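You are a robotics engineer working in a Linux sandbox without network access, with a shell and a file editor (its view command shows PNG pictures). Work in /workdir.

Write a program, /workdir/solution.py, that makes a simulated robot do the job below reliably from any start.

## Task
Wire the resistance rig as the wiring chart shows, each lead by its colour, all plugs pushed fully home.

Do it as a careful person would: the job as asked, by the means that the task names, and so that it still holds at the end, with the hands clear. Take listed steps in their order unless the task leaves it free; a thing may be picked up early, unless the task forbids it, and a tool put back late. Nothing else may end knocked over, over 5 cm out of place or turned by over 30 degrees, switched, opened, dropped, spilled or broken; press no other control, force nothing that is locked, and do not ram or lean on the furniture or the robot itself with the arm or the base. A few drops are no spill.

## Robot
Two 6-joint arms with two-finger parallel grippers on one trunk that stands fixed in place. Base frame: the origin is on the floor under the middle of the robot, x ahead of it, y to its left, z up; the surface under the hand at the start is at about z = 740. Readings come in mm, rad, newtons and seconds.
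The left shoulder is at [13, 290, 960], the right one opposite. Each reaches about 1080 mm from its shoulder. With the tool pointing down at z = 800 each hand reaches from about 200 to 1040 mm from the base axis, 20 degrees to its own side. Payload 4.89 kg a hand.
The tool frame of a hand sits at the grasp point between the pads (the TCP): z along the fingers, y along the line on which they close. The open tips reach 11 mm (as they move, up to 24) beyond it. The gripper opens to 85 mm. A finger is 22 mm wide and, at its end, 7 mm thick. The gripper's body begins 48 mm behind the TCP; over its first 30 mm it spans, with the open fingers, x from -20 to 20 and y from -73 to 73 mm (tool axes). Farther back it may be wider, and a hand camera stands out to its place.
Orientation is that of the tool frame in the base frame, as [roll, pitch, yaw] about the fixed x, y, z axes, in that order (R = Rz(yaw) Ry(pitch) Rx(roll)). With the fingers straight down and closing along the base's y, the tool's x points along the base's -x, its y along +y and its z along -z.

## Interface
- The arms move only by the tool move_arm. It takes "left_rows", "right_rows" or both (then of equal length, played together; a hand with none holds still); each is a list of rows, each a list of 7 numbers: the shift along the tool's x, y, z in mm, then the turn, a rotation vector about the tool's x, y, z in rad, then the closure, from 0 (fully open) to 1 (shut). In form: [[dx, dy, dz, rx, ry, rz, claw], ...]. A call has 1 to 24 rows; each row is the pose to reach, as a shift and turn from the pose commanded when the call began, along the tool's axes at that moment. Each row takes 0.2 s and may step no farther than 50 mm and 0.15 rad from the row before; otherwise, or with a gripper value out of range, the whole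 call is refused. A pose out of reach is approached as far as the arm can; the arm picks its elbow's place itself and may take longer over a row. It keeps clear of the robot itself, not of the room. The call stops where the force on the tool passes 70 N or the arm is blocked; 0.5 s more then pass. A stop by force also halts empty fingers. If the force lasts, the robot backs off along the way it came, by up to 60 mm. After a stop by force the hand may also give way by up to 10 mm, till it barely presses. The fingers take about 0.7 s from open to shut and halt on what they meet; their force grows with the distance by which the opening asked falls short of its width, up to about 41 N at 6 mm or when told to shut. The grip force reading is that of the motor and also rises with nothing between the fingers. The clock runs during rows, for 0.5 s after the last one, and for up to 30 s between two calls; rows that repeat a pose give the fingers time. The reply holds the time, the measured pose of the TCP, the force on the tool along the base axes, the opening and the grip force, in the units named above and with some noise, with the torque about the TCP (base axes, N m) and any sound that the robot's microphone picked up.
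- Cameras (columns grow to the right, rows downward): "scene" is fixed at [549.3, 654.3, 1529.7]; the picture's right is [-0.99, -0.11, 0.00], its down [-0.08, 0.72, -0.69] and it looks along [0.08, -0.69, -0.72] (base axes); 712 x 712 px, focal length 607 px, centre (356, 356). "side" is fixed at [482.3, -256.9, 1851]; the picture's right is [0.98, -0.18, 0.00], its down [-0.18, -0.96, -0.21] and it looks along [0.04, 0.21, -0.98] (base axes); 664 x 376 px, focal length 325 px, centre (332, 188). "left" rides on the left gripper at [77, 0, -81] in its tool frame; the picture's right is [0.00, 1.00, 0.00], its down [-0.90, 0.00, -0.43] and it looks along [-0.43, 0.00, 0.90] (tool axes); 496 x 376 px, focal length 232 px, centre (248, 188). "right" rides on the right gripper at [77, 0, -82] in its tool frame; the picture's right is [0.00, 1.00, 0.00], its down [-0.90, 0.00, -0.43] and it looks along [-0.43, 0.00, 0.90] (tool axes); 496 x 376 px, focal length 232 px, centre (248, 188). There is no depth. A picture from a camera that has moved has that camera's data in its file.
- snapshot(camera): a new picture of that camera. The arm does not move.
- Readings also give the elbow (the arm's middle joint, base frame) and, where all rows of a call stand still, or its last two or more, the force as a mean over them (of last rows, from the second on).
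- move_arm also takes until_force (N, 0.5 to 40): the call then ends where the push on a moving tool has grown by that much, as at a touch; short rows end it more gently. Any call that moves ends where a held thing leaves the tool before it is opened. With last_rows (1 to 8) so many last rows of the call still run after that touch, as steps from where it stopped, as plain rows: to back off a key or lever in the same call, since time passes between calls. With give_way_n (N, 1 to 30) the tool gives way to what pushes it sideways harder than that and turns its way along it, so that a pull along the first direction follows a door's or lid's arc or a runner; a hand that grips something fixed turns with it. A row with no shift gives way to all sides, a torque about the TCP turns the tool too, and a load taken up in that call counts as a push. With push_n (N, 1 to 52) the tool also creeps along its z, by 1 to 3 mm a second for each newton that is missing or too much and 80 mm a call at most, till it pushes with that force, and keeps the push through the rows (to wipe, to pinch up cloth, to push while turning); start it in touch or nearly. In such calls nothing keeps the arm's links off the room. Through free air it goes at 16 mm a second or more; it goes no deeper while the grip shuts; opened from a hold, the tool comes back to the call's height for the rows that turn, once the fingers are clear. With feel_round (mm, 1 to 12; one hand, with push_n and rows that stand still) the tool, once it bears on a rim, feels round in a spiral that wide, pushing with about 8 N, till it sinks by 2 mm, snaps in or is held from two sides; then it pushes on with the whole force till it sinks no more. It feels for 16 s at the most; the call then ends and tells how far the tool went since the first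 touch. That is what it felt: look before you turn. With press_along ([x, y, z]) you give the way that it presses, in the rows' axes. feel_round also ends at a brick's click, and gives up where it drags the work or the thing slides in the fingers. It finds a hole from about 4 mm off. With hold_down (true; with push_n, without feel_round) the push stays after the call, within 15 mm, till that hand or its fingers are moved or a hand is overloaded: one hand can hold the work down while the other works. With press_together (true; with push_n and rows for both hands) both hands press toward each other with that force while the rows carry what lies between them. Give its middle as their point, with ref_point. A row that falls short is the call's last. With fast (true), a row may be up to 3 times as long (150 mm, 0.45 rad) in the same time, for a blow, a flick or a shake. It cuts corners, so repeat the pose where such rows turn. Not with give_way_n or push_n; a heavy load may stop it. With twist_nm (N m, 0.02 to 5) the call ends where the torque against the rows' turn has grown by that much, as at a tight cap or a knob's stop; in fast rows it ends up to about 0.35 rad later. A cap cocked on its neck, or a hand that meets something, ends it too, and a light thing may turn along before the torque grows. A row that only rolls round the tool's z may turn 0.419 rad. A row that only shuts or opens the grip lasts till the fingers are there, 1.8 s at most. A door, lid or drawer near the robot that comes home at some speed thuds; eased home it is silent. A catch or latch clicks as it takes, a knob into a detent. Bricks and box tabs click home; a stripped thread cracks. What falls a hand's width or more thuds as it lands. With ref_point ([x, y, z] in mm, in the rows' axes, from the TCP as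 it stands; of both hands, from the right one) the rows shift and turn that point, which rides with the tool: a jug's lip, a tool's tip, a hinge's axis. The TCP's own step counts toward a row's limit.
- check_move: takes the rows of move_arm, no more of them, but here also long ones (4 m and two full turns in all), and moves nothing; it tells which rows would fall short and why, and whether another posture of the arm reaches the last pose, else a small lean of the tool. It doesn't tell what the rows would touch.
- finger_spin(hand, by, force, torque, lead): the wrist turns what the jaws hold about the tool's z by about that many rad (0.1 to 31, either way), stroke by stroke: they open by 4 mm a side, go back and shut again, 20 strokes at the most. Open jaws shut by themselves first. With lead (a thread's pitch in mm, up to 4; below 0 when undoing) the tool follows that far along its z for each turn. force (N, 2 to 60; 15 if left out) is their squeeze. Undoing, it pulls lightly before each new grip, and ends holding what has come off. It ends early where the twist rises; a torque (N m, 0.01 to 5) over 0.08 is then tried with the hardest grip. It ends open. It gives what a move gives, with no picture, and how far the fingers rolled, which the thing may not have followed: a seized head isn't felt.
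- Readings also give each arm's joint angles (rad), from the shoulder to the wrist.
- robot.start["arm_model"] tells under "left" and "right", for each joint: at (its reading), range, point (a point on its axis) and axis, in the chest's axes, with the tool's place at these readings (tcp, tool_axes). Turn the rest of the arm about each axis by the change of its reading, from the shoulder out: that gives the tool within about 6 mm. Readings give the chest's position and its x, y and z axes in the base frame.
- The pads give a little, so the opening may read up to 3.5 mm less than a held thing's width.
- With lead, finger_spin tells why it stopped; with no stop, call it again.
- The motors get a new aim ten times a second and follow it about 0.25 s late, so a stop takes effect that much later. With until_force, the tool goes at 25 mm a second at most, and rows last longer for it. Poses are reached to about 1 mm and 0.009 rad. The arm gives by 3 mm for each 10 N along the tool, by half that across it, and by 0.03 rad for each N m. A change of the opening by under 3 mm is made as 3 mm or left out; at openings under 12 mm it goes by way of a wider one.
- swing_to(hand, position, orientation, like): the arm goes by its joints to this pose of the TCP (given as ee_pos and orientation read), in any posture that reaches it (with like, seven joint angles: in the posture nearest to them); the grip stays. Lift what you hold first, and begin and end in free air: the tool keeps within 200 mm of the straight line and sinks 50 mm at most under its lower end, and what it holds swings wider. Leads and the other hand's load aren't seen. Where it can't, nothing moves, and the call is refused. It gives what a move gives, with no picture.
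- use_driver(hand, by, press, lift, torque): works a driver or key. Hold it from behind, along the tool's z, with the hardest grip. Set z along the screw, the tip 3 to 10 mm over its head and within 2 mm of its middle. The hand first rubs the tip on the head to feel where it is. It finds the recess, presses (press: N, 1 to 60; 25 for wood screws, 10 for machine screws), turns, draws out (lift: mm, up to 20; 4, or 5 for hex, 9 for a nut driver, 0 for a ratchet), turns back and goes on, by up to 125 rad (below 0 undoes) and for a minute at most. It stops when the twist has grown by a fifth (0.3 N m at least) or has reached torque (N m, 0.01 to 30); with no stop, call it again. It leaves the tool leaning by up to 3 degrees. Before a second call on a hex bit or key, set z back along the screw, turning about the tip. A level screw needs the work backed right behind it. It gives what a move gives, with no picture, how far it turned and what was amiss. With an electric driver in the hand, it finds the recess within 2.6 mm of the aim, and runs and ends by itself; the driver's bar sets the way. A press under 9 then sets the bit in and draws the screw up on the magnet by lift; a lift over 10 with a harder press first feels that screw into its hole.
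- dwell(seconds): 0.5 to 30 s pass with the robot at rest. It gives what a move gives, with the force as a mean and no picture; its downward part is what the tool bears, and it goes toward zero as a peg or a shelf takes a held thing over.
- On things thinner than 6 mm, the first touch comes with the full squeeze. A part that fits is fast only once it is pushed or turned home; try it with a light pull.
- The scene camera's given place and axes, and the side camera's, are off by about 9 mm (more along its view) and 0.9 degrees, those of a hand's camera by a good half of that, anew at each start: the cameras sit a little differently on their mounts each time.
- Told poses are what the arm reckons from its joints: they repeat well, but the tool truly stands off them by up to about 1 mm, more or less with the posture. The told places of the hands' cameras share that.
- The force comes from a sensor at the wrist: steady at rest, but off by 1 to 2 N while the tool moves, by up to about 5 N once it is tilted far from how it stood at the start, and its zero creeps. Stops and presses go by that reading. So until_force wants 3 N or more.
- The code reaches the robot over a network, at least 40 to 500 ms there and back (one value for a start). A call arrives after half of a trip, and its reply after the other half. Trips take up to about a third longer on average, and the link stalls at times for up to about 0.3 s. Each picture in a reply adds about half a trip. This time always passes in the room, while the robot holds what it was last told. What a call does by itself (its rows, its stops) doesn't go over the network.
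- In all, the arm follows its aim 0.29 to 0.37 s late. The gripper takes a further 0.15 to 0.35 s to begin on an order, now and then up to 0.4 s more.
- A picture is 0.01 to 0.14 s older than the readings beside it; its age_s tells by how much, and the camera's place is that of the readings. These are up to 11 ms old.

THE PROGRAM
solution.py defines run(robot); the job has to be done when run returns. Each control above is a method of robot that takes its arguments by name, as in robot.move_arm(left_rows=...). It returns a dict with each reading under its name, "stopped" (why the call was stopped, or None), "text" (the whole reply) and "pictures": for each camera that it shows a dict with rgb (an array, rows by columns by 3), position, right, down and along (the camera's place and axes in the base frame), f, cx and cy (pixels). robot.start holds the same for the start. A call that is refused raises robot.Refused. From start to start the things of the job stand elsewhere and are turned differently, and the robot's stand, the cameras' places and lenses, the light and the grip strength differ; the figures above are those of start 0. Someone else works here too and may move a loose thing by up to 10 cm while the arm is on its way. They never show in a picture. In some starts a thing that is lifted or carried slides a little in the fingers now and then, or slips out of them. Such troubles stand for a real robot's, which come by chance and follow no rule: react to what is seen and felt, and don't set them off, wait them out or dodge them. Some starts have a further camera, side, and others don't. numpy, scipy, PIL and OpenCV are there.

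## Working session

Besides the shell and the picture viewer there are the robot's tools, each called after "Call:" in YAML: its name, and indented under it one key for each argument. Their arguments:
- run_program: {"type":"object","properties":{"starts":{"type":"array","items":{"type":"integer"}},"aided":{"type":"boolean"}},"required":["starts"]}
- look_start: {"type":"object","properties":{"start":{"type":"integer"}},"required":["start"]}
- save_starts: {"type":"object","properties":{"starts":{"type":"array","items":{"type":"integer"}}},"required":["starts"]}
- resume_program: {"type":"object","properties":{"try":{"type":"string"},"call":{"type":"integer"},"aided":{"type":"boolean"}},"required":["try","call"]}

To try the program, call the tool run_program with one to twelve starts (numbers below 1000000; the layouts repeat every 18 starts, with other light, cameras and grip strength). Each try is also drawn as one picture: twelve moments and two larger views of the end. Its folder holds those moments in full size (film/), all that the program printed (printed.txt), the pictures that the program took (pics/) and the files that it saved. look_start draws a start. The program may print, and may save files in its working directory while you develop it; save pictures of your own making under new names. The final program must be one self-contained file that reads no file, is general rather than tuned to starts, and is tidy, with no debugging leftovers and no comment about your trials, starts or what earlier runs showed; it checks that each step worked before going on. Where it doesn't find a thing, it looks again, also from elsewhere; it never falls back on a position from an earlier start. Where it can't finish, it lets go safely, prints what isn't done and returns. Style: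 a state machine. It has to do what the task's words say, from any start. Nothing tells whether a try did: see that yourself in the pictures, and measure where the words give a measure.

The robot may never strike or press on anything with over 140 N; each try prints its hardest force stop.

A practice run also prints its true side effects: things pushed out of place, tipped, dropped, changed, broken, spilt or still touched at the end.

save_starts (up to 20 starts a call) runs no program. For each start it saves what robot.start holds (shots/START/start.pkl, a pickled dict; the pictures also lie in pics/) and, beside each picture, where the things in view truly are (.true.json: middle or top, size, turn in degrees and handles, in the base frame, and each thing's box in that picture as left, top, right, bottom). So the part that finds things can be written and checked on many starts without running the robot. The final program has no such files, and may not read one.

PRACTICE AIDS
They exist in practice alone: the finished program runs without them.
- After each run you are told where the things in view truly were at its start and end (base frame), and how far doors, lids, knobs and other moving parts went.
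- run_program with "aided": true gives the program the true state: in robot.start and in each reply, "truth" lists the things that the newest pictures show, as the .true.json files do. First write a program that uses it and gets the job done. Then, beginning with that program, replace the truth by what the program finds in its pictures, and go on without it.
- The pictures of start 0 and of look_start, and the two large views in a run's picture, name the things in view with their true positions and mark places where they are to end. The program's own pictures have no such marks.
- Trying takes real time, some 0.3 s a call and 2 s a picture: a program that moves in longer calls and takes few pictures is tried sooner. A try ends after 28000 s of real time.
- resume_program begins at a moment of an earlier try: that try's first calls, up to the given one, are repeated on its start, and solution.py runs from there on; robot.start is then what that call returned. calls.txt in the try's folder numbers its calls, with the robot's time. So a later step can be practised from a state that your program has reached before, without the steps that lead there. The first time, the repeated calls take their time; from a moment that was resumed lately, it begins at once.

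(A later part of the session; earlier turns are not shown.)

```bash
cd /workdir && sed -n 420,830p solution.py
```

```text
        """Bits of this colour's cable, about one for each centimetre."""
        cells = self.points[self.mask(colour)]
        _, firsts = np.unique(np.round(cells / 10), axis=0, return_index=True)
        return [bit for bit in (self.cable_at(colour, cells[first]) for first in firsts) if bit]


@lru_cache(maxsize=None)
def plug_template(turn, half, step):
    """Weights for where a plug seen from above shows its colour, and where it does not."""
    cells = np.arange(-half, half + 1) * step
    along = cells[:, None] * np.cos(turn) + cells[None, :] * np.sin(turn)
    across = np.abs(cells[None, :] * np.cos(turn) - cells[:, None] * np.sin(turn))
    barrel = (np.abs(along) < BARREL_END) & (across < PLUG_RADIUS - 0.5)
    tail = (along < -BARREL_END) & (along > BOOT_END - 12) & (across < np.where(along > BOOT_END, 3.5, 1.8))
    flanks = (np.abs(along) < BARREL_END) & (across > PLUG_RADIUS + 1.5) & (across < PLUG_RADIUS + 5)
    shoulders = (along < -BARREL_END - 3) & (along > BOOT_END) & (across > 5.5) & (across < 9)
    ahead = (along > BARREL_END + 2) & (along < PIN_TIP + 10) & (across < 7) & ((across > 2.5) | (along > PIN_TIP + 2))
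    inside = 0.8 * barrel / barrel.sum() + 0.2 * tail / tail.sum()
    outside = 0.3 * flanks / flanks.sum() + 0.15 * shoulders / shoulders.sum() + 0.4 * ahead / ahead.sum()
    return inside.astype(np.float32), outside.astype(np.float32)


def outline_distance(view, points, middle, direction):
    """How far points on a level plane lie outside the outline of a plug, as the view shows it there."""
    side = unit(np.cross(UP, direction))
    turns = np.arange(20)[:, None] * np.pi / 10
    circle = np.cos(turns) * side + np.sin(turns) * np.cross(direction, side)
    distance = np.inf
    for ends in (((BARREL_END, PLUG_RADIUS), (-BARREL_END, PLUG_RADIUS)), ((-BARREL_END, 4.4), (BOOT_END, 2.9)),
                 ((BOOT_END, CABLE_RADIUS), (BOOT_END - 10, CABLE_RADIUS))):
        rims = np.vstack([middle + at * direction + radius * circle for at, radius in ends])
        edges = ConvexHull(view.on_plane(view.project(rims), points[0])[:, :2]).equations
        distance = np.minimum(distance, (points[:, :2] @ edges[:, :2].T + edges[:, 2]).max(1))
    return distance


def fit_outline(view, patch, colour, placed, spread, starts=None, blur=1.0):
    """Fit the parameters of placed(parameters) -> (middle, direction) to a plug's outline in the patch.

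    spread is how far each is expected from zero, and blur how far the outline may seem swollen or shrunk.
    Returns the parameters, and the share of the outline that misfits."""
    cells = patch.seen & ~patch.others(colour)
    points, shown = patch.points[cells], np.clip((patch.cover[colour][cells] - 0.25) / 0.55, 0, 1)
    if len(points) < 100:
        return np.zeros(len(spread)), 1.0
    starts, spread = [np.r_[start, 0] for start in starts or [np.zeros(len(spread))]], np.r_[spread, blur]

    def misfit(values, chosen):
        model = expit((values[-1] - outline_distance(view, points[chosen], *placed(values))) / 0.4)
        return np.r_[model - shown[chosen], values / spread]

    values = min(starts, key=lambda start: np.sum(misfit(start, slice(None, None, 3)) ** 2))
    for _ in range(2):
        middle, direction = placed(values)
        near = np.abs(outline_distance(view, points, middle, direction)) < 3.5
        near &= (points - middle) @ direction > BOOT_END - 4
        if near.sum() < 100:
            return values[:-1], 1.0
        fit = least_squares(misfit, values, x_scale=spread, max_nfev=15, args=(near,))
        values = fit.x
    return values[:-1], float(np.mean(np.abs(fit.fun) > 0.5)) if abs(values[-1]) < 1.1 else 1.0


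def refine_plug(view, patch, plug):
    """A lying plug with its pose fitted to a close view, if that shows its outline."""
    def placed(values):
        return plug.middle + [values[0], values[1], 0], heading(plug.yaw + values[2])

    values, misfit = fit_outline(view, patch, plug.colour, placed, [5, 5, 0.2])
    return Piece(plug.colour, placed(values)[0], plug.yaw + values[2], score=plug.score) if misfit < 0.25 else plug


# ---------------------------------------------------------------- moving

FELL_SHORT = "the arm fell short"


def pose(point, yaw=0.0, tilt=0.0, roll=0.0):
    return np.array([*point, yaw, tilt, roll], float)


def shifted(start, shift):
    return start + np.r_[shift, 0, 0, 0]


class Hand:
    """One arm: its commanded pose, its latest readings and its camera. Poses are as pose() makes them."""

    def __init__(self, robot, side):
        self.robot, self.side = robot, side
        self.sign = 1.0 if side == "left" else -1.0
        self.shoulder = np.add(robot.start["chest position"], robot.start["arm_model"][side]["point"][0])
        self.mount = np.zeros(6)
        self.opening = FULL_OPENING
        self.snapped = False
        self.aside = 0.0  # where across the tool its camera sees what is gripped
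        self.read(robot.start)
        self.aim = self.pose

    def read(self, reply):
        axes = Rotation.from_euler("xyz", reply[self.side + "_orientation"]).as_matrix()
        roll, pitch, yaw = Rotation.from_matrix(axes @ tool_axes()).as_euler("xyz")
        self.pose = self.unwound(pose(reply[self.side + "_ee_pos"], yaw, -pitch, roll), np.pi)
        self.force = np.array(reply[self.side + "_contact_force"], float)
        self.width = reply[self.side + "_grip_width"]
        self.snapped |= any("heard" in line and "snap" in line for line in reply["text"].splitlines())

    def arm_plane(self, goal):
        """The bearing of the arm's upright plane, and how far out and up the wrist lies in it."""
        wrist = goal[:3] - WRIST_TO_TCP * tool_axes(*goal[3:])[:, 2] - self.shoulder
        out = np.sqrt(max(wrist[0] ** 2 + wrist[1] ** 2 - WRIST_SIDE_STEP ** 2, 1.0))
        return np.arctan2(wrist[1], wrist[0]) + self.sign * np.arctan2(WRIST_SIDE_STEP, out), out, wrist[2]

    def unwound(self, goal, limit=WRIST_ROLL_LIMIT):
        """The pose with its yaw in the range through which the wrist can roll."""
        bearing = self.arm_plane(goal)[0]
        return pose(goal[:3], bearing + np.clip(wrap(goal[3] - bearing), -limit, limit), *goal[4:])

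    def slack(self, goal):
        """How much farther the arm could stretch at this pose."""
        bearing, out, up = self.arm_plane(goal)
        link = unit(np.cross(tool_axes(*goal[3:])[:, 2], heading(bearing + np.pi / 2)))
        return ARM_LENGTH - np.linalg.norm(out * heading(bearing) + up * UP - WRIST_LINK * link)

    def reaches(self, goal):
        return self.slack(goal) > 6

    def strain(self, goal):
        return 0.5 * max(0.0, 250 - self.slack(goal))

    def within_reach(self, goal):
        """The pose, drawn back toward the shoulder as far as needed."""
        while self.slack(goal) < 15:
            goal = shifted(goal, 5 * unit(self.shoulder - goal[:3]) * [1, 1, 0.3])
        return goal

    def steps(self, waypoints, step):
        """Poses along straight lines through the waypoints, one for each row."""
        poses = [self.aim]
        for goal in map(self.unwound, waypoints):
            change = goal - poses[-1]
            count = int(np.ceil(max(np.linalg.norm(change[:3]) / step, np.abs(change[3:]).sum() / 0.14, 1)))
            poses += [goal - change * k / count for k in range(count - 1, -1, -1)]
        return poses[1:]

    def rows(self, poses):
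        back = tool_axes(*self.aim[3:]).T
        return [[*map(float, back @ (goal - self.aim)[:3]),
                 *map(float, Rotation.from_matrix(back @ tool_axes(*goal[3:])).as_rotvec()),
                 1 - self.opening / FULL_OPENING] for goal in poses]

    def arrive(self, goal):
        """Reckon the commanded pose after a move toward the goal; returns how far off the tool is."""
        loaded = np.linalg.norm(self.force) > 6
        reckoned = shifted(self.pose, -ARM_GIVE * self.force * loaded)
        miss = np.linalg.norm((reckoned - goal)[:3])
        there = miss < 3 if loaded else miss < 1 and np.abs(self.pose - goal)[3:].max() < 0.008
        self.aim = goal if there else reckoned
        return miss

    def go(self, *waypoints, **options):
        return move({self: waypoints}, **options)

    def grip(self, opening):
        self.opening = opening
        self.go(self.aim, hold=2)

    def look(self):
        return View(self.robot.snapshot(camera=self.side)["pictures"][self.side], self.side, self.mount)


def move(paths, step=45.0, hold=0, **options):
    """Move hands through their waypoints together; returns why they stopped early, or None."""
    poses = {hand: hand.steps(waypoints, step) for hand, waypoints in paths.items()}
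    count = max(map(len, poses.values())) + hold
    for first in range(0, count, 24):
        parts = {hand: [steps[min(row, len(steps) - 1)] for row in range(first, min(first + 24, count))]
                 for hand, steps in poses.items()}
        robot = next(iter(paths)).robot
        reply = robot.move_arm(**{hand.side + "_rows": hand.rows(part) for hand, part in parts.items()}, **options)
        for hand in paths:
            hand.read(reply)
        misses = [hand.arrive(part[-1]) for hand, part in parts.items()]
        if reply["stopped"] or max(misses) > 12:
            return reply["stopped"] or FELL_SHORT
    return None


# ---------------------------------------------------------------- the job

@dataclass
class Task:
    """A hand takes a piece to a socket or, with no socket, to a clear place on the bench."""
    hand: Hand
    piece: Piece
    socket: int = None
    lead_in: float = 0.0  # from a bit of cable to its plug
    spot: np.ndarray = None


@dataclass
class Hold:
    """Where the tip of a held plug's pin is in the tool frame, and the tool's tilt at which the plug lies level."""
    tip: np.ndarray
    tilt: float


class Wiring:
    """The state machine. Each state does one step, checks it and returns the next state.

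    survey > read_chart > inspect
    inspect > choose > approach > grasp > lay_out or carry > align > enter > push_home > let_go_of_plug > inspect
    A piece that has to be taken anew goes by (withdraw >) put_aside > carry > set_down > inspect.
    With all plugs in: inspect > verify <> press_again, then finish. Any trouble leads to recover.
    """

    def __init__(self, robot):
        self.robot = robot
        self.hands = Hand(robot, "left"), Hand(robot, "right")
        self.rig = None
        self.colours = None  # the chart's colour for each socket
        self.seated = {}  # for each socket with a plug, the hand that put it there
        self.standouts = defaultdict(list)  # for each socket, what the last round of looks has shown
        self.regrasps = 0
        self.bench = None
        self.loose = {}
        self.shunned = []
        self.task = None
        self.hold = None
        self.setbacks = 0
        self.rounds = 0

    def run(self):
        state = self.survey
        while state:
            try:
                state = state()
            except (Trouble, self.robot.Refused) as trouble:
                print(f"{state.__name__}: {trouble}")
                self.setbacks += 1
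                state = self.recover if self.setbacks <= MOST_SETBACKS else self.finish
                if self.setbacks > MOST_SETBACKS + 2:
                    break
        self.report()

    # ------------------------------------------------------------ helpers

    def at(self, ahead, left, up, yaw=0.0, tilt=0.0, roll=0.0):
        return pose(self.rig.place(ahead, left, up), self.rig.yaw + yaw, tilt, roll)

    def travel(self, hand, *waypoints, **options):
        """Move one hand; it is a setback if it does not get there."""
        stopped = hand.go(*waypoints, **options)
        if stopped:
            raise Trouble(stopped)

    def look_with_both(self, goal):
        """Take each hand to goal(hand), and a picture there."""
        stopped = move({hand: [hand.within_reach(goal(hand))] for hand in self.hands}, hold=1)
        if stopped not in (None, FELL_SHORT):
            raise Trouble(stopped)
        return [hand.look() for hand in self.hands]

    def parking(self, hand):
        return self.at(-290, 480 * hand.sign, 340)

    def make_room(self, hand, *waypoints):
        """Move a hand through free air while the other gets out of its way."""
        other = next(other for other in self.hands if other is not hand)
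        stopped = move({hand: waypoints, other: [self.parking(other)]}, hold=1)
        if stopped:
            raise Trouble(stopped)

    def on_bench(self, view, points):
        """Which points have the bench behind them in this view, not the fingers or the rig."""
        pixels = view.project(points)
        return (pixels[..., 1] < CLEAR_ROWS) & (self.rig.local(view.on_plane(pixels, self.rig.origin))[..., 0] < -2)

    def open_sockets(self, colour):
        return [index for index, wanted in enumerate(self.colours) if wanted == colour and index not in self.seated]

    def lead_sockets(self, colour):
        return self.rig.sockets[[wanted == colour for wanted in self.colours]]

    def anchors(self, colour):
        return [self.rig.sockets[socket] for socket in self.seated if self.colours[socket] == colour]

    def lead_length(self, colour):
        return max(SHORTEST_LEAD, np.linalg.norm(np.subtract(*self.lead_sockets(colour))) + LEAD_SLACK)

    def seated_middle(self, socket):
        return self.rig.sockets[socket] - BARREL_END * self.rig.inward

    def grasp_pose(self, middle, yaw):
        point = middle - GRASP_SETBACK * heading(yaw)
        return pose([*point[:2], self.rig.origin[2] + GRASP_HEIGHT], yaw, GRASP_TILT)

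    def socket_pose(self, socket):
        """The pose of a hand round a seated plug."""
        grasp = self.grasp_pose(self.seated_middle(socket), self.rig.yaw)
        return shifted(grasp, (SOCKET_HEIGHT - PLUG_RADIUS) * UP)

    def in_socket(self, depth):
        """The pose that puts the held plug level, with its pin this deep in its socket."""
        angles = self.rig.yaw, self.hold.tilt
        tip = self.rig.sockets[self.task.socket] + depth * self.rig.inward
        return pose(tip - tool_axes(*angles) @ self.hold.tip, *angles)

    def pin_place(self):
        """Where the held pin's tip is from its socket: inward, to the left and up."""
        hand = self.task.hand
        tip = hand.pose[:3] + tool_axes(*hand.pose[3:]) @ self.hold.tip
        return (tip - self.rig.sockets[self.task.socket]) @ self.rig.axes

    def can_grasp(self, hand, piece):
        grasp = self.grasp_pose(piece.middle, piece.yaw)
        outline = self.rig.local(grasp[:3] + HAND_OUTLINE @ tool_axes(*grasp[3:]).T)
        return outline[:, 0].max() < -5 and hand.reaches(shifted(grasp, HOVER * UP))

    def lying_plugs(self, patch, views, colour):
        """The plugs of a colour in a patch, without the one that is seated."""
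        ghosts = [view.on_plane(view.project(self.seated_middle(socket)), patch.origin)
                  for view in views for socket in self.seated if self.colours[socket] == colour]
        return [plug for plug in patch.find_plugs(colour) if all(plug.distance(ghost) > 30 for ghost in ghosts)]

    def clear_spot(self, colour, cost):
        """The place on the bench that best combines room round it with a low cost(place), after its whole cost."""
        room = ndimage.distance_transform_edt(self.bench.seen & ~self.bench.others(colour)) * self.bench.step
        spots, room = self.bench.points[::15, ::15].reshape(-1, 3), room[::15, ::15].ravel()
        ahead, left, _ = self.rig.local(spots).T
        fit = (ahead > -260) & (ahead < -130) & (np.abs(left) < 470)
        costs = [cost(spot) - 8 * min(free, 45) - 4 * min(free, 90) for spot, free in zip(spots[fit], room[fit])]
        return min(costs), spots[fit][np.argmin(costs)]

    def out_of_reach(self, spot, socket):
        """How far a plug lying at this spot is from the reach of a hand that can seat it in the socket."""
        grasp = shifted(self.grasp_pose(spot, self.rig.yaw), HOVER * UP)
        return min((max(0.0, 50 - hand.slack(grasp)) for hand in self.hands if hand.reaches(self.socket_pose(socket))),
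                   default=0.0)

    def check_grip(self):
        hand, piece = self.task.hand, self.task.piece
        if not max(0.5, 2 * piece.radius - 3.6) < hand.width < 2 * piece.radius + 1.2:
            raise Trouble(f"the fingers do not hold the {piece.colour} lead as they should")

    def back_off(self, hand, goal):
        """Take an open hand away gently. A lead that has caught on a finger is given slack and turned off it."""
        start = hand.aim
        slack = shifted(start, max(0.0, 130 - self.rig.local(start[:3])[2]) * UP)
        waypoints = [goal]
        for attempt, turn in enumerate((0.8, -0.8, 1.6, -1.6, 0.0)):
            if not hand.go(*map(hand.within_reach, waypoints), step=30, until_force=LEAD_PULL + 3 * attempt):
                return
            hand.go(pose(slack[:3] if hand.pose[2] > slack[2] else hand.pose[:3], *hand.aim[3:]), step=10)
            waypoints = [pose(way[:3], way[3] + turn, *way[4:]) for way in (slack, goal)]
        raise Trouble("a lead has caught on the fingers")

    def lift_off(self, hand):
        """Raise an open hand straight up, out of the reach of the seated leads."""
        rise = CLEAR_HEIGHT - self.rig.local(hand.aim[:3])[2]
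        if rise > 0:
            self.back_off(hand, shifted(hand.aim, rise * (UP - 0.07 * self.rig.inward)))

    def release(self, hand):
        hand.go(hand.pose)
        hand.grip(max(PLUG_OPENING, hand.width + 8))
        self.lift_off(hand)

    # ------------------------------------------------------------ finding the rig

    def survey(self):
        """Find the sockets, and with them how the hands' cameras sit on their mounts."""
        for hand in self.hands:
            hand.opening = PLUG_OPENING
        ahead, aside = SURVEY_PLACES[self.setbacks % len(SURVEY_PLACES)]
        views = self.look_with_both(lambda hand: pose([ahead, aside * hand.sign, NOMINAL_BENCH_Z + 220], tilt=0.65))
        self.rig = Rig(socket_row(views, NOMINAL_BENCH_Z + SOCKET_HEIGHT, 1))
        try:
            for ahead, left, up, yaw, roll in SURVEY_VIEWS:
                views += self.look_with_both(
                    lambda hand: self.at(ahead, left + 220 * hand.sign, up, yaw, 0.35, roll))
            sockets, mounts = self.rig.sockets, {hand.side: np.zeros(6) for hand in self.hands}
            for reach in (14, 6):
                sockets, mounts = adjust(views, sockets, mounts, reach)
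            sockets, mounts = adjust(views, socket_row(views, sockets[0, 2], 2), mounts, 6)
        finally:
            self.rig = None
        if len(sockets) != SOCKET_COUNT:
            raise Trouble(f"{len(sockets)} sockets are seen instead of {SOCKET_COUNT}")
        self.rig = Rig(sockets)
        for hand in self.hands:
            hand.mount = mounts[hand.side]
        return self.read_chart

    def read_chart(self):
        grouping = groups(self.rig.local(self.rig.sockets)[:, 1])
        for hand in self.hands:
            for ahead, up in ((100, 250), (60, 230), (120, 290)):
                goal = hand.within_reach(self.at(ahead, 0, up, tilt=0.95))
                self.make_room(hand, self.at(-100, 200 * hand.sign, 260, tilt=0.5), goal)
                self.colours = read_chart(hand.look(), grouping)
                if self.colours:
                    hand.go(self.at(-100, 200 * hand.sign, 280, tilt=0.5))
                    return self.inspect
        raise Trouble("the chart cannot be read")

    # ------------------------------------------------------------ choosing what to do

    def inspect(self):
        """Map the leads on the bench."""
        self.task = None
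```

```bash
cd /workdir && sed -n 830,1243p solution.py
```

```text
        self.task = None
        self.rounds += 1
        if self.rounds > MOST_ROUNDS:
            return self.finish
        if len(self.seated) == SOCKET_COUNT:
            return self.verify
        ahead, aside, up = WATCH_PLACES[self.setbacks % len(WATCH_PLACES)]
        views = self.look_with_both(lambda hand: self.at(ahead, aside * hand.sign, up))
        self.bench = Patch(views, self.rig.place(0, 0, PLUG_RADIUS), self.rig.yaw,
                           (-335, 0), (-620, 620), 1.0, self.on_bench)
        self.loose = {colour: self.lying_plugs(self.bench, views, colour)[:len(self.open_sockets(colour))]
                      for colour in COLOURS if self.open_sockets(colour)}
        return self.choose

    def choose(self):
        """Finish a lead that is begun; else begin with one that is short, on top, easy to take and buries little."""
        begun = [colour for colour in self.loose if len(self.open_sockets(colour)) == 1]
        options = [option for colour in begun or self.loose
                   for option in (*self.plug_tasks(colour), *self.cable_tasks(colour))]
        if not options:
            raise Trouble("no lead is seen that can be taken")
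        self.task = min(options, key=lambda option: option[0] + self.reluctance(option[1].piece))[1]
        return self.approach

    def reluctance(self, piece):
        """The cost of trying again what has failed."""
        alike = [old for old in self.shunned if old.colour == piece.colour and old.is_plug == piece.is_plug]
        return sum(2200 if old.distance(piece.middle) < 15 else 0 if piece.is_plug else 700 for old in alike)

    def lead_cost(self, colour):
        """The cost of seating this lead next: its span, the leads on top of it, and the plugs its loop will bury."""
        low, high = np.sort(self.rig.local(self.lead_sockets(colour))[:, 1])
        others = [self.rig.local(plug.middle) for other in self.loose if other != colour for plug in self.loose[other]]
        buried = sum(ahead > -LOOP_DEPTH and low - 20 < left < high + 20 for ahead, left, _ in others)
        return high - low + 80 * self.bench.stretches(colour) + 200 * buried * (not self.anchors(colour))

    def plug_tasks(self, colour):
        """Ways to take a plug to a socket, or to where the other hand can take it over."""
        for plug in self.loose[colour]:
            crowding = self.bench.crowding(plug)
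            cost = self.lead_cost(colour) + 3 * crowding + 2500 * (crowding > 40)
            cost += 100 * abs(wrap(plug.yaw - self.rig.yaw)) + 2000 * max(0.0, 0.7 - plug.score)
            cost += 5 * max(0.0, 45 - self.bench.clearance(plug))
            for hand in self.hands:
                if not self.can_grasp(hand, plug):
                    continue
                strain = hand.strain(self.grasp_pose(plug.middle, plug.yaw))
                yield cost + strain + 320, Task(hand, plug)
                for socket in self.open_sockets(colour):
                    if hand.reaches(self.socket_pose(socket)):
                        stretch = hand.strain(self.socket_pose(socket))
                        way = plug.distance(self.rig.sockets[socket])
                        yield cost + strain + stretch + 0.1 * way, Task(hand, plug, socket)

    def cable_tasks(self, colour):
        """Ways to draw a plug that cannot be taken out into the open by its cable."""
        anchors = self.anchors(colour)
        for bit in self.bench.find_cables(colour):
            if any(bit.distance(anchor) < 140 for anchor in anchors):
                continue
            cost = 2000 + 10 * self.bench.crowding(bit) + 12 * max(0.0, 45 - self.bench.clearance(bit))
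            lead_in = 100.0
            plug = min(self.loose[colour], key=lambda plug: plug.distance(bit.middle), default=None)
            if plug:
                lead_in = plug.distance(bit.middle)
                if (plug.middle - bit.middle) @ heading(bit.yaw) < 0:
                    bit.yaw = wrap(bit.yaw + np.pi)
                cost += 3 * abs(lead_in - 65) + 200 * abs(wrap(bit.yaw - plug.yaw))
                cost += 4 * abs((plug.middle - bit.middle) @ heading(plug.yaw + np.pi / 2))
            else:
                cost += 800 - min((bit.distance(anchor) for anchor in anchors), default=0.0)
            for hand in self.hands:
                if self.can_grasp(hand, bit):
                    strain = hand.strain(self.grasp_pose(bit.middle, bit.yaw))
                    yield cost + strain, Task(hand, bit, lead_in=min(lead_in, 100.0))

    # ------------------------------------------------------------ taking a piece

    def approach(self):
        """Hover over the piece and find it again from close by."""
        task, hand = self.task, self.task.hand
        hand.opening = PLUG_OPENING
        for _ in range(3):
            sought = task.piece
            self.make_room(hand, shifted(self.grasp_pose(sought.middle, sought.yaw), HOVER * UP))
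            view = hand.look()
            origin = np.r_[sought.middle[:2], self.rig.origin[2] + sought.radius]
            patch = Patch([view], origin, sought.yaw, (-75, 50), (-50, 50), 1.0, self.on_bench)
            task.piece = self.find_again(view, patch, sought)
            if task.piece.distance(sought.middle) < 10 and abs(wrap(task.piece.yaw - sought.yaw)) < 0.3:
                break
        untried = not self.reluctance(task.piece)
        if untried and patch.crowding(task.piece) > 40 or not self.can_grasp(hand, task.piece):
            self.shunned.append(task.piece)
            raise Trouble(f"there is no room for the fingers at the {sought.colour} lead")
        return self.grasp

    def find_again(self, view, patch, sought):
        if sought.is_plug:
            plugs = self.lying_plugs(patch, [view], sought.colour)
            found = min(plugs, key=lambda plug: plug.distance(sought.middle), default=None)
            if found:
                close = Patch([view], found.middle, found.yaw, (-42, 30), (-18, 18), 0.5, self.on_bench)
                return refine_plug(view, close, found)
        else:
            found = patch.cable_at(sought.colour, sought.middle)
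            if found:
                found.yaw = wrap(found.yaw + np.pi * (np.cos(found.yaw - sought.yaw) < 0))
                return found
        self.shunned.append(sought)
        raise Trouble(f"the {sought.colour} lead is not where it was seen")

    def close_on(self, hand, piece, goal):
        """Bring the fingers down round a piece and shut them."""
        self.travel(hand, shifted(goal, 45 * UP), step=20)
        hand.go(goal, step=5, until_force=6)
        if hand.pose[2] > goal[2] + piece.radius:
            raise Trouble("the fingers came down on something")
        hand.grip(0.0)
        tip = piece.middle + PIN_TIP * heading(hand.pose[3])
        self.hold = Hold(tool_axes(*hand.pose[3:]).T @ (tip - hand.pose[:3]) * [1, 0, 1], hand.pose[4])

    def grasp(self):
        task, piece = self.task, self.task.piece
        self.shunned.append(piece)
        self.close_on(task.hand, piece, self.grasp_pose(piece.middle, piece.yaw))
        self.check_grip()
        if task.socket is None:
            task.spot = self.place_to_set_down()
        return self.carry if self.anchors(piece.colour) else self.lay_out

    # ------------------------------------------------------------ carrying

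    def place_to_set_down(self):
        """A place in the open for the held end, within reach of a hand that can seat it."""
        task, hand, colour = self.task, self.task.hand, self.task.piece.colour
        tether = self.lead_length(colour) - task.lead_in - 80
        anchors, sockets = self.anchors(colour), self.open_sockets(colour)

        def cost(spot):
            laying = self.grasp_pose(spot - task.lead_in * self.rig.inward, self.rig.yaw)
            excesses = [np.linalg.norm(laying[:3] - anchor) - tether for anchor in anchors]
            return (0.5 * abs(task.piece.distance(spot) - 90) + 20 * max(0.0, 20 - hand.slack(laying))
                    + 10 * min(self.out_of_reach(spot, socket) for socket in sockets)
                    + 20 * max(0.0, -self.rig.local(laying[:3])[0] - 300)
                    + sum(max(20 * excess, -excess - 80, 0.0) for excess in excesses)
                    + sum(self.side_cost(spot, anchor, sockets[0]) for anchor in anchors))

        return self.clear_spot(colour, cost)[1] - task.lead_in * self.rig.inward

    def side_cost(self, spot, fixed_end, socket):
        """The cost of laying a lead's free end here: it lies without a loop well out on its own socket's side."""
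        out, wanted = (self.rig.local(np.array([spot, self.rig.sockets[socket]])) - self.rig.local(fixed_end))[:, 1]
        return 3 * np.clip(170 - out * np.sign(wanted), 0, 220)

    def destination(self):
        """Where a carry ends: before the socket, or over the place to set the piece down."""
        if self.task.socket is None:
            return shifted(self.grasp_pose(self.task.spot, self.rig.yaw), 100 * UP + 20 * self.rig.inward)
        return shifted(self.in_socket(-105), 35 * UP)

    def haul(self, *waypoints):
        """Carry the held piece, gently enough to stop if its lead catches."""
        for waypoint in waypoints:
            self.travel(self.task.hand, self.task.hand.within_reach(waypoint), step=30, until_force=LEAD_PULL)
            self.check_grip()

    def aloft(self, ahead, left, up):
        return self.at(ahead, left, up, tilt=HANG_TILT)

    def landing(self, socket, length):
        """The best place for the far plug of a hanging lead whose held end goes to this socket, after its cost."""
        task, hand, colour = self.task, self.task.hand, self.task.piece.colour
        near = task.spot if socket is None else self.rig.sockets[socket]
        far = max(self.open_sockets(colour), key=lambda socket: np.linalg.norm(self.rig.sockets[socket] - near))
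        strain = 0.0 if socket is None else hand.strain(self.socket_pose(socket))

        def cost(spot):
            ahead, left, _ = self.rig.local(spot)
            return (strain + 0.2 * np.linalg.norm(spot - self.rig.sockets[far]) + 10 * self.out_of_reach(spot, far)
                    + 10 * max(0.0, 20 - hand.slack(self.aloft(ahead + 30, left, length + HANG_EXTRA + 30)))
                    + self.side_cost(spot, near, far) + 5 * max(0.0, np.linalg.norm(spot - near) - (length - 90)))

        return self.clear_spot(colour, cost)

    def lay_out(self):
        """Lift the whole lead clear of the others, and lay it on top with its far plug in the open."""
        task, hand, aloft = self.task, self.task.hand, self.aloft
        length = self.lead_length(task.piece.colour) - task.lead_in
        hang = length + HANG_EXTRA
        sockets = [socket for socket in self.open_sockets(task.piece.colour)
                   if task.socket is not None and hand.reaches(self.socket_pose(socket))]
        landings = {socket: self.landing(socket, length) for socket in sockets or [None]}
        task.socket = min(landings, key=lambda socket: landings[socket][0])
        ahead, left, _ = self.rig.local(landings[task.socket][1]) + [30, 0, 0]
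        (depth, source, _), target = self.rig.local(hand.pose[:3]), self.rig.local(self.destination()[:3])[1]
        # Drawing the plug toward the rig lets a seated lead that lies across its tail slide off.
        drawn = max(depth, min(depth + 80, -75))
        self.haul(shifted(hand.aim, HOVER * UP + (drawn - depth) * self.rig.inward),
                  self.at(min(drawn, -75), source, 0.45 * hang, tilt=0.65), aloft(-120, source, 0.7 * hang),
                  aloft(-170, source, hang + 20))
        self.haul(aloft(ahead, left, hang + 30))
        self.travel(hand, hand.within_reach(aloft(ahead, left, hang)),
                    self.at(max(ahead - 90, -270), 0.85 * left + 0.15 * target, hang - 150, tilt=0.8),
                    hand.within_reach(self.destination()), step=15, hold=1)
        self.check_grip()
        return self.set_down if task.socket is None else self.align

    def carry(self):
        """Take the held end over the other leads, while the rest of its lead stays."""
        start, goal = self.task.hand.aim, self.destination()
        self.haul(shifted(start, HOVER * UP + 0.1 * (goal - start)[:3]), shifted(goal, 50 * UP), goal)
        return self.set_down if self.task.socket is None else self.align

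    def set_down(self):
        hand = self.task.hand
        hand.go(hand.within_reach(shifted(self.grasp_pose(self.task.spot, self.rig.yaw), UP)), step=10, until_force=5)
        self.release(hand)
        return self.inspect

    # ------------------------------------------------------------ seating a plug

    def look_in_hand(self):
        """How the plug seems to sit in the fingers (shift in the tool frame, pitch, yaw), and the misfit."""
        hand, hold = self.task.hand, self.hold
        view, axes = hand.look(), tool_axes(*hand.pose[3:])
        middle = hand.pose[:3] + axes @ (hold.tip - PIN_TIP * tool_axes(tilt=hold.tilt).T @ heading(0))
        gap = view.project(middle)[0]
        fingertips = view.project(hand.pose[:3] + axes @ [11, 0, 24])[1]

        def usable(view, points):
            column, row = np.moveaxis(view.project(points), -1, 0)
            return (row < fingertips - 3) | (np.abs(column - gap) < 7)

        def placed(values):
            return middle + axes @ values[:3], axes @ tool_axes(tilt=hold.tilt + values[3]).T @ heading(values[4])

        patch = Patch([view], middle, hand.pose[3], (-50, 36), (-20, 20), 0.5, usable)
        starts = [[slide, 0, 0, turn, 0] for slide in range(-12, 13, 3) for turn in (0, -0.25, 0.25)]
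        return fit_outline(view, patch, self.task.piece.colour, placed, [4, 0.5, 0.5, 0.04, 0.02], starts, blur=0.005)

    def align(self):
        """See how the plug sits in the fingers; if it has slid, it is laid down to be taken anew."""
        hand = self.task.hand
        self.hold.tip[1] = hand.aside
        (slide, aside, _, pitch, yaw), misfit = self.look_in_hand()
        if (abs(slide) > 2.5 or pitch < -0.05) and self.regrasps < 2:
            self.regrasps += 1
            return self.put_aside
        if misfit < 0.05 and abs(yaw) < 0.045:
            hand.aside += aside
        self.hold.tip[1] = hand.aside
        return self.enter

    def enter(self):
        """Put the pin into the socket, feeling for the hole if it meets the ring."""
        hand = self.task.hand
        self.hold.tilt -= 0.01
        hand.snapped = False
        self.travel(hand, shifted(self.in_socket(-20), 15 * UP), self.in_socket(-5), step=20, hold=1)
        hand.go(self.in_socket(10), step=2, until_force=ENTRY_TOUCH)
        if self.pin_place()[0] < ENTERED_DEPTH:
            hand.go(hand.aim, hold=2, push_n=FEELING_PUSH, feel_round=6,
                    press_along=(tool_axes(*hand.aim[3:]).T @ self.rig.inward).tolist())
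        self.check_grip()
        return self.push_home if self.pin_place()[0] > MOUTH_DEPTH + 1.5 else self.withdraw

    def push_home(self):
        """Push the plug in till it snaps. It sticks unless it is level, so its pitch is sought by how far it gets."""
        hand, hold, socket = self.task.hand, self.hold, self.task.socket
        _, left, up = self.pin_place()
        hold.tip -= tool_axes(*hand.pose[3:]).T @ self.rig.axes @ [0, left, up]
        pitches = np.arange(-16, 31) / 100
        likeliest = np.interp(up, (-4, -0.7, 0.7, 4.5), (-0.08, -0.004, 0.004, 0.22))
        tilts, odds = hold.tilt + pitches, 1 / (1 + ((pitches - likeliest) / 0.05) ** 2)
        for _ in range(MOST_PUSHES):
            tilt = tilts[ndimage.uniform_filter1d(odds, 3).argmax()]
            if tilt != hold.tilt:
                drawn_back, hold.tilt = self.in_socket(MOUTH_DEPTH), tilt
                hand.go(drawn_back, self.in_socket(MOUTH_DEPTH), step=3)
            hand.go(self.in_socket(PIN_LENGTH + 12), step=2, until_force=SEATING_PUSH)
            self.check_grip()
            if hand.snapped:
                return self.let_go_of_plug
            depth = self.pin_place()[0]
            if depth > PIN_LENGTH + 3:  # the pin has missed, and the plug has given way in the fingers
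                break
            error, near = np.abs(tilts - tilt), depth > NEARLY_LEVEL_DEPTH
            odds *= (1 - 0.95 * np.exp(-(error / 0.025) ** 4)) * np.where((error < 0.075) == near, 1.0, 0.2)
        return self.withdraw

    def let_go_of_plug(self):
        """Leave a plug in its socket, and note where the hand truly found that."""
        hand, socket = self.task.hand, self.task.socket
        across = self.rig.axes[:, 1]
        self.rig.sockets[socket] += (hand.pose[:3] - self.rig.sockets[socket]) @ across * across
        self.seated[socket] = hand
        self.standouts.clear()
        self.shunned, self.regrasps = [], 0
        self.release(hand)
        return self.inspect

    def withdraw(self):
        """Draw a plug that does not go home back out of its socket."""
        hand = self.task.hand
        print(f"The {self.task.piece.colour} plug does not go home; it is taken out to be grasped anew.")
        self.travel(hand, shifted(hand.pose, -35 * self.rig.inward), step=5)
        self.travel(hand, shifted(hand.aim, 25 * UP - 25 * self.rig.inward), step=20)
        self.check_grip()
        return self.put_aside

    def put_aside(self):
        task = self.task
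        task.piece.middle = task.hand.pose[:3]
        task.socket, task.spot = None, self.place_to_set_down()
        return self.carry

    # ------------------------------------------------------------ the last round

    def standout(self, hand, socket):
        """How far the plug in a socket stands out from the panel, or 0 if the picture does not tell."""
        self.make_room(hand, hand.within_reach(shifted(self.socket_pose(socket), HOVER * UP - 6 * self.rig.inward)))
        view, middle = hand.look(), self.seated_middle(socket)

        def placed(values):
            return middle + self.rig.axes @ [-values[0], values[1], 0], self.rig.inward

        patch = Patch([view], middle, self.rig.yaw, (-60, 14), (-20, 20), 0.5, self.on_bench)
        starts = [[out, 0] for out in range(0, 18, 3)]
        values, misfit = fit_outline(view, patch, self.colours[socket], placed, [8, 0.5], starts)
        return np.clip(values[0], 0, PIN_LENGTH) if misfit < 0.2 else 0.0

    def is_home(self, socket):
        """Whether a plug that has had a last press is seen home, or nearly so and that press did not move it."""
        looks = self.standouts[socket]
        return len(looks) > 1 and (looks[-1] < HOME_STANDOUT or looks[-2] - 0.4 < looks[-1] < 1.6 * HOME_STANDOUT)

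    def verify(self):
        """Look at each plug and press it once more, as a pull on a lead may have drawn it out a little."""
        def unsettled(socket):
            return not self.is_home(socket) and len(self.standouts[socket]) <= MOST_PRESSES

        socket = min(filter(unsettled, self.seated), default=None)
        if socket is None:
            return self.finish
        hand = self.seated[socket]
        standout = self.standout(hand, socket)
        self.standouts[socket].append(standout)
        if not unsettled(socket):
            return self.verify
        middle = self.seated_middle(socket) - max(standout, 1.0) * self.rig.inward
        self.task = Task(hand, Piece(self.colours[socket], middle, self.rig.yaw), socket)
        return self.press_again

    def press_again(self):
        """Take hold of a plug in its socket and push it firmly; one that is loose or gone is seated anew."""
        hand, plug, socket = self.task.hand, self.task.piece, self.task.socket
        shift = plug.middle - self.seated_middle(socket)
        hand.opening, hand.snapped = PLUG_OPENING, False
        self.close_on(hand, plug, shifted(self.socket_pose(socket), shift))
        if hand.width < 1.4 * PLUG_RADIUS or np.linalg.norm(shift) > LOOSE_STANDOUT:
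            del self.seated[socket]
            self.check_grip()
            return self.push_home
        hand.go(shifted(hand.pose, 12 * self.rig.inward - shift), step=2, until_force=SEATING_PUSH)
        self.release(hand)
        return self.verify

    # ------------------------------------------------------------ endings

    def lay_down(self, hand):
        """Put whatever the shut fingers hold on the bench."""
        ahead, left, up = self.rig.local(hand.pose[:3])
        if hand.width > 0.5 and up > GRASP_HEIGHT + 10:
            over = self.at(np.clip(ahead, -260, -110), left, max(up, 90), tilt=hand.pose[4])
            hand.go(hand.within_reach(over), step=20, until_force=LEAD_PULL)
            hand.go(hand.within_reach(self.grasp_pose(over[:3], self.rig.yaw)), step=15, until_force=6)
        self.release(hand)

    def clear_hands(self):
        """Take both hands off the work, wide open so that nothing stays between the fingers."""
        for hand in self.hands if self.rig else ():
            if hand.opening == 0:
                self.lay_down(hand)
            self.lift_off(hand)
            hand.grip(FULL_OPENING)
            self.back_off(hand, self.parking(hand))
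            hand.opening = PLUG_OPENING

    def recover(self):
        self.clear_hands()
        return self.survey if not self.rig else self.read_chart if not self.colours else self.inspect

    def finish(self):
        self.clear_hands()
        return None

    def report(self):
        if not self.colours:
            print("Not done: no lead is plugged in, as the sockets or the chart could not be made out.")
            return
        names = [f"{socket + 1} ({colour})" for socket, colour in enumerate(self.colours)]
        empty = [name for socket, name in enumerate(names) if socket not in self.seated]
        unsure = [name for socket, name in enumerate(names) if not self.is_home(socket)]
        if empty:
            print("Not done: these sockets, counted from the left, have no plug:", ", ".join(empty))
        elif unsure:
            print("Not done: the plugs in these sockets, counted from the left, may not be home:", ", ".join(unsure))
        else:
            print("The rig is wired as the chart shows, and all plugs are home.")


def run(robot):
    Wiring(robot).run()
```

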